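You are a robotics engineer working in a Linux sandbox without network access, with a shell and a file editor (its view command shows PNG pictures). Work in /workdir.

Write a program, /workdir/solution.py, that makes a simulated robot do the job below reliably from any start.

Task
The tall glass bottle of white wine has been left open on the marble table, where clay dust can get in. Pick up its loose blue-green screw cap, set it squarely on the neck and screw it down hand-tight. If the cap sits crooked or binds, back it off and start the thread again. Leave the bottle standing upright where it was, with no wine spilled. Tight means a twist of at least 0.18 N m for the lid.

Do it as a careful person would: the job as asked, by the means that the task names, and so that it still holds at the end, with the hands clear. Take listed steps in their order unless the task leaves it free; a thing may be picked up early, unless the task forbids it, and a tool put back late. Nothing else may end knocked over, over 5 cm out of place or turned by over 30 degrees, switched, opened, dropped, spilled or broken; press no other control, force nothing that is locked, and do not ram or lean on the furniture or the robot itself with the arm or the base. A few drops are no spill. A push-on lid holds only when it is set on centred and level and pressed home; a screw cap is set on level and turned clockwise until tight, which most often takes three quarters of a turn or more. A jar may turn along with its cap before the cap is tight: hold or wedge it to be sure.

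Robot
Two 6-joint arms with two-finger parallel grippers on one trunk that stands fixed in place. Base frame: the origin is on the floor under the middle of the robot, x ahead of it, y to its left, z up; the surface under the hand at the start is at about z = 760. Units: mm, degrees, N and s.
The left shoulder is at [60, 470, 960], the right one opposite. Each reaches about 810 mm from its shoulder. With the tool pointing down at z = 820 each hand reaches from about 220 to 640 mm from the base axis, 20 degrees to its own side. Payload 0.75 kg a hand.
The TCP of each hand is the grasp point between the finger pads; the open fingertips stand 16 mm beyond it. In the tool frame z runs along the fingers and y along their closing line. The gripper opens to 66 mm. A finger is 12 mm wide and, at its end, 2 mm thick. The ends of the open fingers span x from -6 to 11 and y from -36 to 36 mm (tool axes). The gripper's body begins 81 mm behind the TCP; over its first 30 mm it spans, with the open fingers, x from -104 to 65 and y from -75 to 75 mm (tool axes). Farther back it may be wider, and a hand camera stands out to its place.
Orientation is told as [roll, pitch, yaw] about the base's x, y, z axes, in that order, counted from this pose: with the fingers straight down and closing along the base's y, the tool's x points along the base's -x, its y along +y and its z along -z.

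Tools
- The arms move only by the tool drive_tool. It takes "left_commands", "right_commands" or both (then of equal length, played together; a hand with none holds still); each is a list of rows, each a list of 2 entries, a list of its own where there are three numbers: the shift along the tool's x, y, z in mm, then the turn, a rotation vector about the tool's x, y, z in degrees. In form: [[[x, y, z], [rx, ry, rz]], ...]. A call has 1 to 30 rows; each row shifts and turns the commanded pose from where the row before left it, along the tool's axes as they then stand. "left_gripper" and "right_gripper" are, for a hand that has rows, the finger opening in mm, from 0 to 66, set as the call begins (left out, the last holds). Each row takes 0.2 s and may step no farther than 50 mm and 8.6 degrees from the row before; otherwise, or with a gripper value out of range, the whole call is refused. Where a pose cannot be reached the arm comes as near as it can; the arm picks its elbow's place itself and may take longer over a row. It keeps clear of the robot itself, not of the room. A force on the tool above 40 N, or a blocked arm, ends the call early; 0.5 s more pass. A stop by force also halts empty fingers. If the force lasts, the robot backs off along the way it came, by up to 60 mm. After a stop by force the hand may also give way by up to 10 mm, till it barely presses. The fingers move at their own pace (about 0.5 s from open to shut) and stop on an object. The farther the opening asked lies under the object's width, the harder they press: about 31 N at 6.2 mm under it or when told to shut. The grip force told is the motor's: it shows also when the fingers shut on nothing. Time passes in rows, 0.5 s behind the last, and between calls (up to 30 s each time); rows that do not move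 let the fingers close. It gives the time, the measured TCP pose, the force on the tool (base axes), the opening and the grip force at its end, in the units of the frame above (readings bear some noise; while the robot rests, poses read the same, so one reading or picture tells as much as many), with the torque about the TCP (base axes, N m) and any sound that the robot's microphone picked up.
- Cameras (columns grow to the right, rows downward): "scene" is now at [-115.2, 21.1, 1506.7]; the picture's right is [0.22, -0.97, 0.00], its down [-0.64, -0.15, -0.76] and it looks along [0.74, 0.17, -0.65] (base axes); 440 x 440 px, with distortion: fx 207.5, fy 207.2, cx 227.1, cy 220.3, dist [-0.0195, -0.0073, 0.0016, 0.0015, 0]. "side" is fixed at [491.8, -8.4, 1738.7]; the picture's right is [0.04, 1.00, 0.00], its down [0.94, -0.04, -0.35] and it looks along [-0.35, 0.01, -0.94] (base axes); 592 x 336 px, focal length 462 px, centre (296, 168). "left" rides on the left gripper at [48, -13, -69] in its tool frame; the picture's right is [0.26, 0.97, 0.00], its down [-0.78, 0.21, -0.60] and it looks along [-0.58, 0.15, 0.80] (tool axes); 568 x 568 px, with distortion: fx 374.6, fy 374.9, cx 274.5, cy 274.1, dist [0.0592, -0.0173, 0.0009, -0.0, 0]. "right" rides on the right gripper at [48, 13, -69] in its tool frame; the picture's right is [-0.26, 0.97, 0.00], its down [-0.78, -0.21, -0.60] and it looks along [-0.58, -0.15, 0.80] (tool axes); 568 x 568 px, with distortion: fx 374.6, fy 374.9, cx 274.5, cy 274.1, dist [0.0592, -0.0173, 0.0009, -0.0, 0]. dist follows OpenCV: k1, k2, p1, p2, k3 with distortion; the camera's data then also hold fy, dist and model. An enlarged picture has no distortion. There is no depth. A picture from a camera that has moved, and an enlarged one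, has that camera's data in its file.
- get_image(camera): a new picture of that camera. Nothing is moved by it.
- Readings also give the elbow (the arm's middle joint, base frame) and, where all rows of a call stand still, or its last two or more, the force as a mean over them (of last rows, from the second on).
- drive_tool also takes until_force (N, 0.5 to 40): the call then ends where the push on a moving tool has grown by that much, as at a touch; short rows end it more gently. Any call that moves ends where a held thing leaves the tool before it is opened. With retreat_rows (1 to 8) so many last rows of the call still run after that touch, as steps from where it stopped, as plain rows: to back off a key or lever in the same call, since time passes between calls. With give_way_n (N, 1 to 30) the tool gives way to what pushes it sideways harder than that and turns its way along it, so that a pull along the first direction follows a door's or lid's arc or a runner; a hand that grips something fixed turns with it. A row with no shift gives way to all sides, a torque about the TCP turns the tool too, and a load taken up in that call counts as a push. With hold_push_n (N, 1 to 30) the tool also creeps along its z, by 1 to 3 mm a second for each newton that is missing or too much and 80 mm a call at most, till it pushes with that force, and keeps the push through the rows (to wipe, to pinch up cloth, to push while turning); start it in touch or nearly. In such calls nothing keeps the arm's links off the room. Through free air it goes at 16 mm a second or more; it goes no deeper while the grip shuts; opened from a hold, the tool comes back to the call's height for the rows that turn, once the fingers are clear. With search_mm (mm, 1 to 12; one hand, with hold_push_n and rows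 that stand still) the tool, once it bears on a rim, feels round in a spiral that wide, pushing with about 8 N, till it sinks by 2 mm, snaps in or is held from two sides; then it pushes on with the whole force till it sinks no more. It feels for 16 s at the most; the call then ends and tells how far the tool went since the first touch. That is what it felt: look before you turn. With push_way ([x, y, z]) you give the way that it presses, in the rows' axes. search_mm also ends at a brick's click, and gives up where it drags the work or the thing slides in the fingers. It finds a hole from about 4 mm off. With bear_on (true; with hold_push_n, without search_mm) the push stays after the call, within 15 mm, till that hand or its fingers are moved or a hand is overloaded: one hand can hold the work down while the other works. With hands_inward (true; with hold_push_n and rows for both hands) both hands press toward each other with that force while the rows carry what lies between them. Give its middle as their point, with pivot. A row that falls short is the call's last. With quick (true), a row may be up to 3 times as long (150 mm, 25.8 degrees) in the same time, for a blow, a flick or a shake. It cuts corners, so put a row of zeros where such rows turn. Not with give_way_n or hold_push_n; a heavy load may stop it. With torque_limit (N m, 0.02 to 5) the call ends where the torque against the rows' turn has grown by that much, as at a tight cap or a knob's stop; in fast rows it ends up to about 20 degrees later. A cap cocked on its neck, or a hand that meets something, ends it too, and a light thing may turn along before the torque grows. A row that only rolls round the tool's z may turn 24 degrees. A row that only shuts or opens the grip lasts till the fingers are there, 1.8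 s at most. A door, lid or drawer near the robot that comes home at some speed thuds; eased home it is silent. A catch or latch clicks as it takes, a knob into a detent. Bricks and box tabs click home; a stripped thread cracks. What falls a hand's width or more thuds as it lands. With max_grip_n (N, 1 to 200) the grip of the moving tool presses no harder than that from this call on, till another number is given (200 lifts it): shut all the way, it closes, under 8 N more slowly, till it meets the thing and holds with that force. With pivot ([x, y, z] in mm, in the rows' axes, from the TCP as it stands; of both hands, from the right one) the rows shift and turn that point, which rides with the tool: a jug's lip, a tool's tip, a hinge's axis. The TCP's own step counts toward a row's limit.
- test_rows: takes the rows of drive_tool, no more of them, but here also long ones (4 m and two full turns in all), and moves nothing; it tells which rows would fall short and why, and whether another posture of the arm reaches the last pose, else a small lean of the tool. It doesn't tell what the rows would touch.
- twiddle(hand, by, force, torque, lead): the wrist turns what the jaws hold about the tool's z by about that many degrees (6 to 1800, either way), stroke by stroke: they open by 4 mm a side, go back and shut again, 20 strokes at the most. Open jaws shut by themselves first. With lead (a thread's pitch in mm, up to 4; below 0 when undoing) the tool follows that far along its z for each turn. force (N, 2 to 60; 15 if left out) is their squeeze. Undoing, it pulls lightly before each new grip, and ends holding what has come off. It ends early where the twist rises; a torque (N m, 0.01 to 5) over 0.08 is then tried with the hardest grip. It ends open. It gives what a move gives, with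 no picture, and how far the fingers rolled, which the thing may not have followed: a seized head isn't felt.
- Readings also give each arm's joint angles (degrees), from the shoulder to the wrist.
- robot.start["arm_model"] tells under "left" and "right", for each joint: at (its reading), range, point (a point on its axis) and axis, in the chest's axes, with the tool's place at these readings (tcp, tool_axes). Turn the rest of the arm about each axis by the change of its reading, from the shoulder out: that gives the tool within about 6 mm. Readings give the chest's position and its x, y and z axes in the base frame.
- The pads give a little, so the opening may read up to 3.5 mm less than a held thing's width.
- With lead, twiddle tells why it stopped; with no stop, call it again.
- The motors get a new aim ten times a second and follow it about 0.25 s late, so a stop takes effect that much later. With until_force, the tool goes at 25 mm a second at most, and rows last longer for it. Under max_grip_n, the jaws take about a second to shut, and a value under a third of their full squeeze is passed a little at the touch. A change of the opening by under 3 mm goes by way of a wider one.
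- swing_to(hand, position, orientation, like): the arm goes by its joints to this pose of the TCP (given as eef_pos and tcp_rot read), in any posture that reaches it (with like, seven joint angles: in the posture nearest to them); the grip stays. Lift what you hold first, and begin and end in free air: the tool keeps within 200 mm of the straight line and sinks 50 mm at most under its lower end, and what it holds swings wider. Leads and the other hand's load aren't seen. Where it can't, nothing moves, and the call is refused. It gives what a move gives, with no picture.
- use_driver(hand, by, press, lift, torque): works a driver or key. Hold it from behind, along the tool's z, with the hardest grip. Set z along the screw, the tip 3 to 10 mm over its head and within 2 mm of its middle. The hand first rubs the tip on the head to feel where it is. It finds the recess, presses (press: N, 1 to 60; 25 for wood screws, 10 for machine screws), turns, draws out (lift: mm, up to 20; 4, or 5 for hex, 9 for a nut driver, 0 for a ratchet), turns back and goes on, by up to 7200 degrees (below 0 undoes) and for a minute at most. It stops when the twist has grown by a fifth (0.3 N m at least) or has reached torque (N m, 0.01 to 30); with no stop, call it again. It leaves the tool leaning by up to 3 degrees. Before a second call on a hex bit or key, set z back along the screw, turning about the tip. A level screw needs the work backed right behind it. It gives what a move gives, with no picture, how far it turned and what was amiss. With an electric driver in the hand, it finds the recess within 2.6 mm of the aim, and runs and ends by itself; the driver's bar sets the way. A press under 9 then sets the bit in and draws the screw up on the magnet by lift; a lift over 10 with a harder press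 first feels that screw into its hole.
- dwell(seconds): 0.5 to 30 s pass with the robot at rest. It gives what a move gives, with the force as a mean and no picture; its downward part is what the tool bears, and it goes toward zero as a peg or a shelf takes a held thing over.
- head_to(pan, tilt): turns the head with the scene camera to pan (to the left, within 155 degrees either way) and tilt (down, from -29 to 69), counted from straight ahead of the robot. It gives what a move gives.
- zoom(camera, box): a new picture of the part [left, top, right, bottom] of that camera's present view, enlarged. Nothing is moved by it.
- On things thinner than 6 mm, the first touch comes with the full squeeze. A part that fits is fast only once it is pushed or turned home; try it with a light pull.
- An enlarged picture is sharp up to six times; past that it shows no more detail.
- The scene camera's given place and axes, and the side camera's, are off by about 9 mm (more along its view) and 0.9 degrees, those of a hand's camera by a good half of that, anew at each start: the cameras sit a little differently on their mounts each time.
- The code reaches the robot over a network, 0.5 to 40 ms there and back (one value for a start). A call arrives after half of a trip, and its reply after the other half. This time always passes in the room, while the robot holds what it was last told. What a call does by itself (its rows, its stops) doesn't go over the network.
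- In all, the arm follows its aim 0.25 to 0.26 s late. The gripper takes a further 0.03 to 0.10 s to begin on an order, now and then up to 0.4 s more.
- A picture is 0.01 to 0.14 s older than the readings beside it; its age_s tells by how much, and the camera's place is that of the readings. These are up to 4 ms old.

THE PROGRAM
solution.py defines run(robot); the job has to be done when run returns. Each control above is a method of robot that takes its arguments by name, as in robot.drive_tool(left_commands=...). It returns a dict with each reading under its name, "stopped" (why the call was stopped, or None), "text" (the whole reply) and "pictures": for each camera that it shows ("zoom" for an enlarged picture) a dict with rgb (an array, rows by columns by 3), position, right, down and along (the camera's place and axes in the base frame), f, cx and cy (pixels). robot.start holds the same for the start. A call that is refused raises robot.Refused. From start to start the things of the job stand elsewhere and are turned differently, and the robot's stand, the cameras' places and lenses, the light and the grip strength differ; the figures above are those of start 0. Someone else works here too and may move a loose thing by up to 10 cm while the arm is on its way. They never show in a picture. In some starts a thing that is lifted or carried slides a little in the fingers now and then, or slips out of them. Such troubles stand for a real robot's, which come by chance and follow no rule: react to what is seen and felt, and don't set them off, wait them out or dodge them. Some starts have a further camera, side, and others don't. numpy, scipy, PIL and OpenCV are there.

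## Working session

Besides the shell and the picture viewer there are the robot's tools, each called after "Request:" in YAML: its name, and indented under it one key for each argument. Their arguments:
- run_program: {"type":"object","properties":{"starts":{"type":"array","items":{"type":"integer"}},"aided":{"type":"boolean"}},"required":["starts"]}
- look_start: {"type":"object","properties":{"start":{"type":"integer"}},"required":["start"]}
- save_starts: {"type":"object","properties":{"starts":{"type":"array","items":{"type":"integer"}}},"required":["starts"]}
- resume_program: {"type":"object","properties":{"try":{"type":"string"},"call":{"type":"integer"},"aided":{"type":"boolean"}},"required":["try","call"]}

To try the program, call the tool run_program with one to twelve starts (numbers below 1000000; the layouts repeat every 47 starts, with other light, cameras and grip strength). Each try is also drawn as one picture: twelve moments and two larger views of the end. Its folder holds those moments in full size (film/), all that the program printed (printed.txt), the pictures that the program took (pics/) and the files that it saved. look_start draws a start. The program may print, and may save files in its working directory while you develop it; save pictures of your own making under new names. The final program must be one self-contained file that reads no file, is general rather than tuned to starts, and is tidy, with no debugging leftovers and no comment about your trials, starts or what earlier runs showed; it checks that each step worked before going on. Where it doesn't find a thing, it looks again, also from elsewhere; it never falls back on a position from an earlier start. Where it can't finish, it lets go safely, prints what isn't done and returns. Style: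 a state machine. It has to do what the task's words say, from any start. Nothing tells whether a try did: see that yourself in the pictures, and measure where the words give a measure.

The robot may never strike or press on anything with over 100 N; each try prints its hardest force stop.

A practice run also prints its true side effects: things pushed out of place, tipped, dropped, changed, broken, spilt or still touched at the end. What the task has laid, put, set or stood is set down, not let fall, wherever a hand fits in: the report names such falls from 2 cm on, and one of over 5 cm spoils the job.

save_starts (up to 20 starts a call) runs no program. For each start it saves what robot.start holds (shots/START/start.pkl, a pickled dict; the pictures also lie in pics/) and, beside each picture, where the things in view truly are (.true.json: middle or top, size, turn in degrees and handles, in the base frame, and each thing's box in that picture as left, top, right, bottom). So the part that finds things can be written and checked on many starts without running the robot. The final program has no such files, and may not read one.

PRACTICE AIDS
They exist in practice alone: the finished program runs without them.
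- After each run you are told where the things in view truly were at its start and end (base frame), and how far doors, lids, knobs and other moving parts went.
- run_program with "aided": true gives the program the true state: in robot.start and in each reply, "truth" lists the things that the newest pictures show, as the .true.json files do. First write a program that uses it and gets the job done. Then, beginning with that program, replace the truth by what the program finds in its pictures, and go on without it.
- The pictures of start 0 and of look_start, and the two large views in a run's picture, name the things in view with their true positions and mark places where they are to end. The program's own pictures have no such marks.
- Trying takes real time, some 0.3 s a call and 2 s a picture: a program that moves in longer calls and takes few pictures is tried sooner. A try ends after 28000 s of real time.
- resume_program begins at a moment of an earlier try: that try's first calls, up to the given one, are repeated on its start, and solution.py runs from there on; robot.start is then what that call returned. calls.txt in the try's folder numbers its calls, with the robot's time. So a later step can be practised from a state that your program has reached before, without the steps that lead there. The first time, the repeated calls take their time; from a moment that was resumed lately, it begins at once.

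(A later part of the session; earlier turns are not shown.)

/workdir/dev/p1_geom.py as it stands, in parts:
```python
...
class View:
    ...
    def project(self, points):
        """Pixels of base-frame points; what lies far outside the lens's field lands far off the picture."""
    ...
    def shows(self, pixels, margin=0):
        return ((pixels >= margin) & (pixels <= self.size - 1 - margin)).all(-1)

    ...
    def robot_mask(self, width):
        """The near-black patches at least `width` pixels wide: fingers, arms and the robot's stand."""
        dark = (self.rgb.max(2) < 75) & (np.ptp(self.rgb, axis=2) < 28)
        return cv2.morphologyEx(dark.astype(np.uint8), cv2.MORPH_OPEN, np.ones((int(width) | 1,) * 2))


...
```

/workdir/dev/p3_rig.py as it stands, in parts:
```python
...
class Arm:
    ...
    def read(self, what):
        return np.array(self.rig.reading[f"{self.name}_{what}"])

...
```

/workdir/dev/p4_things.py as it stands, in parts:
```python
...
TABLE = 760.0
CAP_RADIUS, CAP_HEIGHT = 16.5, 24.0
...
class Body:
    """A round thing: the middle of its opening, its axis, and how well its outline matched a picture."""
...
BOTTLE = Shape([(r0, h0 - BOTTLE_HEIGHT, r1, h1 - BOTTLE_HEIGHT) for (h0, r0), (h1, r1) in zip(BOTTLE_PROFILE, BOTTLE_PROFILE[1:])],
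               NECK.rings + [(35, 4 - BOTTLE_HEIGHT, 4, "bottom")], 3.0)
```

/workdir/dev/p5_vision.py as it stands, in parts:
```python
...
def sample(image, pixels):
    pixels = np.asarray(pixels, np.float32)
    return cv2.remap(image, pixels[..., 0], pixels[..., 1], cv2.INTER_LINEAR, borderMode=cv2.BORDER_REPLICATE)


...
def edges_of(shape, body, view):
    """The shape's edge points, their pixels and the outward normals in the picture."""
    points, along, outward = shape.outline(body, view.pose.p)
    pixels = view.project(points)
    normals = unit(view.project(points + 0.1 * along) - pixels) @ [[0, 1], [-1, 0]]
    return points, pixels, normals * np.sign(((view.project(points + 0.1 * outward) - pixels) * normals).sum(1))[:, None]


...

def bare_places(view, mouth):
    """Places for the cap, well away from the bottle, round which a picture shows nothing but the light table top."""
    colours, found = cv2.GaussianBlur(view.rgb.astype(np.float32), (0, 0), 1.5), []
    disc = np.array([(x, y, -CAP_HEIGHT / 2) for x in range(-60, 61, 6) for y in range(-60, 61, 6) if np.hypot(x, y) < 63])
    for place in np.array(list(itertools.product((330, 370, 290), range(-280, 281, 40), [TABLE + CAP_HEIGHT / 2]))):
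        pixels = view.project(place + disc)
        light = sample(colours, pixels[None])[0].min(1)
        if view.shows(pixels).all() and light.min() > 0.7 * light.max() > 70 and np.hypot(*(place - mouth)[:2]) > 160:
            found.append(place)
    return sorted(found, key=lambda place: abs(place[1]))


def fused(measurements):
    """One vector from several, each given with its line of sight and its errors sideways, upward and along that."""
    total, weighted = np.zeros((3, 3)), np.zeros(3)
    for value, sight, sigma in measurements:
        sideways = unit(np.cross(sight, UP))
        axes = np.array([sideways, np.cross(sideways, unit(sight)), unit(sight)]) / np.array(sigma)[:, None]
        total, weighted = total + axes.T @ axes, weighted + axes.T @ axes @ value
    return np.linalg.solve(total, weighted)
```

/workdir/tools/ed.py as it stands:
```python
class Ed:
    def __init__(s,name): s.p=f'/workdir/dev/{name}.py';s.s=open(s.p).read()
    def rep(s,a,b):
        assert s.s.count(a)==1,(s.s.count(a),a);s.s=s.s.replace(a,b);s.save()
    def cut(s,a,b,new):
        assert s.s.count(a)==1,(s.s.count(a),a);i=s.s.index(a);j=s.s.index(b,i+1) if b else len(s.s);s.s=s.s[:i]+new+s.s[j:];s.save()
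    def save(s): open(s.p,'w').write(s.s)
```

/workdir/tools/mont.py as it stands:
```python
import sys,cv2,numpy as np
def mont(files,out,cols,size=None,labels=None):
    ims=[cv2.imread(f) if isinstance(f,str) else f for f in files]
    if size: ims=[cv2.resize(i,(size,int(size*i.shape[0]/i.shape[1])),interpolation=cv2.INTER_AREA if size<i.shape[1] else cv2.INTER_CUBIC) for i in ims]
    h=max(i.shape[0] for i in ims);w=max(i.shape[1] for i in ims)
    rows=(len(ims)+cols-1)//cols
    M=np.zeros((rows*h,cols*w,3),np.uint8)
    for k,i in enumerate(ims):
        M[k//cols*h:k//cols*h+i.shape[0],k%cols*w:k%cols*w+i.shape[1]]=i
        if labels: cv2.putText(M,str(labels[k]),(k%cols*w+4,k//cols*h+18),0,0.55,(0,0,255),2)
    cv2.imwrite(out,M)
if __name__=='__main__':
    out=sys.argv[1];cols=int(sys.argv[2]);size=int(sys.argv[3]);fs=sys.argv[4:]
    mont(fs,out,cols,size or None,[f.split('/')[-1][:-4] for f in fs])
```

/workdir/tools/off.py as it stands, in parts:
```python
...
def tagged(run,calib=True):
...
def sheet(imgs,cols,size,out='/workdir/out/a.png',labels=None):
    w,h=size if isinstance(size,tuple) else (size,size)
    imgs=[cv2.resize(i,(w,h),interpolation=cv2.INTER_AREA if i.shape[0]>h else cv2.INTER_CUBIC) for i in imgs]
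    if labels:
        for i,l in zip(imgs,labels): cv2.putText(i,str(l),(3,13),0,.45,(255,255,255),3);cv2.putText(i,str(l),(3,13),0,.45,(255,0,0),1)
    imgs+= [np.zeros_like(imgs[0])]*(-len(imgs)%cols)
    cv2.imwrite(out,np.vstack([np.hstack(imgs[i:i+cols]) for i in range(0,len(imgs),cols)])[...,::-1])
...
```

Request:
run_program:
  starts: [142,143,145,147,148,149]
  aided: true

```text
start 142: the program ran to its end; ended at 234 s after 232 calls; force stops 0; side effects: none; picture: runs/037_start142/film.png
truly, at the start (base frame, mm): white wine bottle middle [395.0, 4.0, 908.0], turned -171.0 degrees; small spray bottle trigger middle [543.0, 548.0, 940.0], turned to -0.0 degrees (shut 0.0, open 20.0); small spray bottle middle [549.0, 519.0, 872.0], turned -80.0 degrees; lid middle [370.0, -70.0, 772.0], turned 180.0 degrees; stirring stick middle [579.0, -80.0, 853.0], turned -177.0 degrees; glaze brush middle [571.0, -70.0, 854.0], turned -174.0 degrees
truly, at the end (base frame, mm): white wine bottle middle [395.0, 4.0, 908.0], turned -173.0 degrees; lid middle [395.0, 4.0, 1048.0], turned -66.0 degrees; small spray bottle trigger middle [543.0, 548.0, 940.0], turned to -0.0 degrees (shut 0.0, open 20.0); small spray bottle middle [549.0, 519.0, 872.0], turned -80.0 degrees; banding wheel top middle [610.0, -290.0, 817.0], turned to 0.0 degrees (shut 0.0, open 360.0); round paintbrush middle [666.0, 332.0, 847.0], turned -148.0 degrees; filbert paintbrush middle [682.0, 345.0, 858.0], turned -141.0 degrees; small round sponge middle [560.0, 360.0, 774.0]; stirring stick middle [579.0, -80.0, 853.0], turned -177.0 degrees; liner paintbrush middle [699.0, 338.0, 850.0], turned -132.0 degrees; bisque tile middle [550.0, 220.0, 764.0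], turned -176.0 degrees; flat paintbrush middle [691.0, 339.0, 830.0], turned -144.0 degrees; flat paintbrush middle [705.0, 325.0, 845.0], turned -169.0 degrees; glaze jar lid middle [580.0, 70.0, 844.0], turned -90.0 degrees; mop paintbrush middle [700.0, 278.0, 829.0], turned -162.0 degrees; banding wheel middle [610.0, -290.0, 781.0], turned 180.0 degrees
truly, parts that move: small spray bottle trigger turns from 0 (shut) to 20 (open) degrees: -0 at the start, -0 to -0 on the way, -0 at the end; banding wheel top turns from 0 (shut) to 360 (open) degrees: 0 at the start, 0 to 0 on the way, 0 at the end
the cap did not go down on the neck
align: the cap has slipped out
done: the cap is screwed down tight and the bottle stands upright

start 143: the program ran to its end; ended at 246 s after 251 calls; force stops 0; side effects: none; picture: runs/037_start143/film.png
truly, at the start (base frame, mm): white wine bottle middle [408.0, 55.0, 908.0], turned 3.0 degrees; lid middle [370.0, -20.0, 772.0], turned 180.0 degrees; glaze jar lid middle [580.0, 120.0, 844.0], turned -90.0 degrees; stirring stick middle [579.0, -30.0, 853.0], turned -177.0 degrees; glaze brush middle [571.0, -20.0, 854.0], turned -174.0 degrees
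truly, at the end (base frame, mm): white wine bottle middle [406.0, 55.0, 908.0], turned 2.0 degrees; lid middle [406.0, 55.0, 1048.0], turned -91.0 degrees; small spray bottle trigger middle [543.0, 598.0, 940.0], turned to -0.0 degrees (shut 0.0, open 20.0); banding wheel top middle [610.0, -240.0, 817.0], turned to 0.0 degrees (shut 0.0, open 360.0); round paintbrush middle [666.0, 382.0, 847.0], turned -148.0 degrees; glaze jar lid middle [580.0, 120.0, 844.0], turned -90.0 degrees; filbert paintbrush middle [682.0, 395.0, 858.0], turned -141.0 degrees; bisque tile middle [550.0, 270.0, 764.0], turned -176.0 degrees; small spray bottle middle [549.0, 569.0, 872.0], turned -80.0 degrees; small round sponge middle [560.0, 410.0, 774.0]; banding wheel middle [610.0, -240.0, 781.0], turned 180.0 degrees; liner paintbrush middle [699.0, 388.0, 850.0], turned -132.0 degrees; mop paintbrush middle [700.0, 328.0, 829.0], turned -162.0 degrees; unfired clay bowl middle [620.0, -450.0, 787.0], turned 180.0 degrees; unfired clay tile middle [450.0, -535.0, 765.0], turned 174.0 degrees; flat paintbrush middle [691.0, 389.0, 830.0], turned -144.0 degrees
truly, parts that move: small spray bottle trigger turns from 0 (shut) to 20 (open) degrees: -0 at the start, -0 to -0 on the way, -0 at the end; banding wheel top turns from 0 (shut) to 360 (open) degrees: 0 at the start, 0 to 0 on the way, 0 at the end
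the cap did not go down on the neck
align: the cap has slipped out
done: the cap is screwed down tight and the bottle stands upright

start 145: the program ran to its end; ended at 303 s after 325 calls; force stops 0; side effects: none; picture: runs/037_start145/film.png
truly, at the start (base frame, mm): white wine bottle middle [402.0, 67.0, 908.0], turned 128.0 degrees; lid middle [370.0, -120.0, 772.0], turned 180.0 degrees; stirring stick middle [579.0, -130.0, 853.0], turned -177.0 degrees; glaze brush middle [571.0, -120.0, 854.0], turned -174.0 degrees; glaze jar lid middle [580.0, 20.0, 844.0], turned -90.0 degrees
truly, at the end (base frame, mm): white wine bottle middle [402.0, 66.0, 908.0], turned 126.0 degrees; lid middle [402.0, 66.0, 1047.0], turned -61.0 degrees; small spray bottle trigger middle [543.0, 498.0, 940.0], turned to -0.0 degrees (shut 0.0, open 20.0); small spray bottle middle [549.0, 469.0, 872.0], turned -80.0 degrees; stirring stick middle [579.0, -130.0, 853.0], turned -177.0 degrees; banding wheel top middle [610.0, -340.0, 817.0], turned to 0.0 degrees (shut 0.0, open 360.0); round paintbrush middle [666.0, 282.0, 847.0], turned -148.0 degrees; filbert paintbrush middle [682.0, 295.0, 858.0], turned -141.0 degrees; small round sponge middle [560.0, 310.0, 774.0]; glaze brush middle [571.0, -120.0, 854.0], turned -174.0 degrees; liner paintbrush middle [699.0, 288.0, 850.0], turned -132.0 degrees; flat paintbrush middle [705.0, 275.0, 845.0], turned -169.0 degrees; banding wheel middle [610.0, -340.0, 781.0], turned 180.0 degrees; bisque tile middle [550.0, 170.0, 764.0], turned -176.0 degrees; mop paintbrush middle [700.0, 228.0, 829.0], turned -162.0 degrees; round paintbrush middle [705.0, 270.0, 834.0], turned -117.0 degrees
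truly, parts that move: small spray bottle trigger turns from 0 (shut) to 20 (open) degrees: -0 at the start, -0 to -0 on the way, -0 at the end; banding wheel top turns from 0 (shut) to 360 (open) degrees: 0 at the start, 0 to 0 on the way, 0 at the end
seat: the cap is not at the neck
done: the cap is screwed down tight and the bottle stands upright

start 147: the program ran to its end; ended at 640 s after 584 calls; force stops 0; side effects: none; picture: runs/037_start147/film.png
truly, at the start (base frame, mm): white wine bottle middle [388.0, 191.0, 908.0], turned -158.0 degrees; unfired clay tile middle [450.0, -535.0, 765.0], turned 174.0 degrees; calliper leg middle [329.0, -647.0, 766.0], turned to 0.0 degrees (shut 0.0, open 60.0); calliper wing nut middle [255.0, -670.0, 774.0], turned to 0.0 degrees (shut 0.0, open 180.0); glaze jar lid middle [580.0, 120.0, 844.0], turned -90.0 degrees
truly, at the end (base frame, mm): white wine bottle middle [389.0, 191.0, 908.0], turned -158.0 degrees; lid middle [389.0, 191.0, 1047.0], turned -77.0 degrees; small spray bottle trigger middle [543.0, 599.0, 940.0], turned to -0.0 degrees (shut 0.0, open 20.0); banding wheel top middle [610.0, -240.0, 817.0], turned to 0.0 degrees (shut 0.0, open 360.0); round paintbrush middle [666.0, 382.0, 847.0], turned -148.0 degrees; glaze jar lid middle [580.0, 120.0, 844.0], turned -90.0 degrees; filbert paintbrush middle [681.0, 396.0, 858.0], turned -141.0 degrees; bisque tile middle [550.0, 270.0, 764.0], turned -176.0 degrees; small spray bottle middle [548.0, 569.0, 872.0], turned -80.0 degrees; small round sponge middle [560.0, 410.0, 774.0]; liner paintbrush middle [699.0, 389.0, 850.0], turned -132.0 degrees; mop paintbrush middle [700.0, 329.0, 829.0], turned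 -162.0 degrees; flat paintbrush middle [691.0, 389.0, 830.0], turned -144.0 degrees; flat paintbrush middle [705.0, 375.0, 845.0], turned -169.0 degrees; detail paintbrush middle [714.0, 341.0, 849.0], turned -125.0 degrees; banding wheel middle [610.0, -240.0, 781.0], turned 180.0 degrees
truly, parts that move: calliper leg turns from 0 (shut) to 60 (open) degrees: 0 at the start, 0 to 0 on the way, 0 at the end; calliper wing nut turns from 0 (shut) to 180 (open) degrees: 0 at the start, 0 to 0 on the way, 0 at the end; banding wheel top turns from 0 (shut) to 360 (open) degrees: 0 at the start, 0 to 0 on the way, 0 at the end; small spray bottle trigger turns from 0 (shut) to 20 (open) degrees: -0 at the start, -0 to -0 on the way, -0 at the end
the cap did not go down on the neck
align: the cap has slipped out
done: the cap is screwed down tight and the bottle stands upright

start 148: the program ran to its end; ended at 371 s after 297 calls; force stops 4, the hardest at 40 N; side effects: round brush was pushed out of place; modelling tool was pushed out of place; round brush was pushed out of place; flat brush was pushed out of place; picture: runs/037_start148/film.png
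truly, at the start (base frame, mm): white wine bottle middle [391.0, 165.0, 908.0], turned -20.0 degrees; unfired clay tile middle [450.0, -535.0, 765.0], turned 174.0 degrees; glaze jar lid middle [580.0, 120.0, 844.0], turned -90.0 degrees; calliper leg middle [329.0, -647.0, 766.0], turned to 0.0 degrees (shut 0.0, open 60.0); calliper wing nut middle [255.0, -670.0, 774.0], turned to 0.0 degrees (shut 0.0, open 180.0); lid middle [370.0, -20.0, 772.0], turned -180.0 degrees
truly, at the end (base frame, mm): white wine bottle middle [392.0, 165.0, 908.0], turned -20.0 degrees; small spray bottle trigger middle [543.0, 599.0, 940.0], turned to -0.0 degrees (shut 0.0, open 20.0); glaze jar lid middle [580.0, 120.0, 844.0], turned -90.0 degrees; banding wheel top middle [610.0, -240.0, 817.0], turned to 0.0 degrees (shut 0.0, open 360.0); round paintbrush middle [689.0, 351.0, 853.0], turned -6.0 degrees; bisque tile middle [550.0, 270.0, 764.0], turned -176.0 degrees; small round sponge middle [560.0, 410.0, 774.0]; small spray bottle middle [548.0, 569.0, 872.0], turned -80.0 degrees; glaze jar middle [580.0, 120.0, 804.0], turned -90.0 degrees; filbert paintbrush middle [730.0, 354.0, 856.0], turned -177.0 degrees; mop paintbrush middle [711.0, 308.0, 824.0], turned -137.0 degrees; banding wheel middle [610.0, -240.0, 781.0], turned 180.0 degrees; unfired clay tile middle [450.0, -535.0, 765.0], turned 174.0 degrees; flat paintbrush middle [714.0, 300.0, 824.0], turned -134.0 degrees; unfired clay bowl middle [620.0, -450.0, 787.0], turned -180.0 degrees; round paintbrush middle [724.0, 327.0, 834.0], turned 138.0 degrees
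truly, parts that move: calliper leg turns from 0 (shut) to 60 (open) degrees: 0 at the start, 0 to 0 on the way, 0 at the end; calliper wing nut turns from 0 (shut) to 180 (open) degrees: 0 at the start, 0 to 0 on the way, 0 at the end; small spray bottle trigger turns from 0 (shut) to 20 (open) degrees: -0 at the start, -0 to -0 on the way, -0 at the end; banding wheel top turns from 0 (shut) to 360 (open) degrees: 0 at the start, 0 to 0 on the way, 0 at the end
seat: the cap is not at the neck
turn_over: the left arm was stopped: stopped in row 5 (left hand): the force on the tool passed its limit at 40 N (the readings are from after the stop); the commanded pose is now the measured one
turn_over: the left arm was stopped: stopped in row 6 (left hand): the force on the tool passed its limit at 40 N (the readings are from after the stop); the commanded pose is now the measured one
turn_over: the left arm was stopped: stopped in row 7 (left hand): the force on the tool passed its limit at 40 N (the readings are from after the stop); the commanded pose is now the measured one
turn_over: the left arm was stopped: stopped in row 7 (left hand): the force on the tool passed its limit at 40 N (the readings are from after the stop); the commanded pose is now the measured one
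turn_over: the fingers did not close on the cap
not done: the cap is not on the bottle

start 149: the program ran to its end; ended at 288 s after 351 calls; force stops 0; side effects: wine bottle/cap on the floor; picture: runs/037_start149/film.png
truly, at the start (base frame, mm): white wine bottle middle [393.0, 91.0, 908.0], turned -106.0 degrees; lid middle [370.0, -120.0, 772.0], turned 180.0 degrees; stirring stick middle [579.0, -130.0, 853.0], turned -177.0 degrees; glaze brush middle [571.0, -120.0, 854.0], turned -174.0 degrees
truly, at the end (base frame, mm): white wine bottle middle [393.0, 91.0, 908.0], turned -106.0 degrees; small spray bottle middle [549.0, 469.0, 872.0], turned -80.0 degrees; stirring stick middle [579.0, -130.0, 853.0], turned -177.0 degrees; round paintbrush middle [666.0, 282.0, 847.0], turned -148.0 degrees; banding wheel top middle [610.0, -340.0, 817.0], turned to 0.0 degrees (shut 0.0, open 360.0); filbert paintbrush middle [682.0, 295.0, 858.0], turned -141.0 degrees; small round sponge middle [560.0, 310.0, 774.0]; glaze brush middle [571.0, -120.0, 854.0], turned -174.0 degrees; liner paintbrush middle [699.0, 288.0, 850.0], turned -132.0 degrees; flat paintbrush middle [691.0, 289.0, 830.0], turned -144.0 degrees; flat paintbrush middle [705.0, 275.0, 845.0], turned -169.0 degrees; banding wheel middle [610.0, -340.0, 781.0], turned 180.0 degrees; mop paintbrush middle [700.0, 228.0, 829.0], turned -162.0 degrees; round paintbrush middle [705.0, 270.0, 834.0], turned -117.0 degrees; bisque tile middle [550.0, 170.0, 764.0], turned -176.0 degrees; detail paintbrush middle [715.0, 241.0, 849.0], turned -125.0 degrees
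truly, parts that move: small spray bottle trigger turns from 0 (shut) to 20 (open) degrees: -0 at the start, -0 to -0 on the way, -0 at the end; banding wheel top turns from 0 (shut) to 360 (open) degrees: 0 at the start, 0 to 0 on the way, 0 at the end
seat: the cap is not at the neck
find: the cap is not to be seen
find: the cap is not to be seen
find: the cap is not to be seen
find: the cap is not to be seen
find: the cap is not to be seen
find: the cap is not to be seen
not done: the cap is not on the bottle
```

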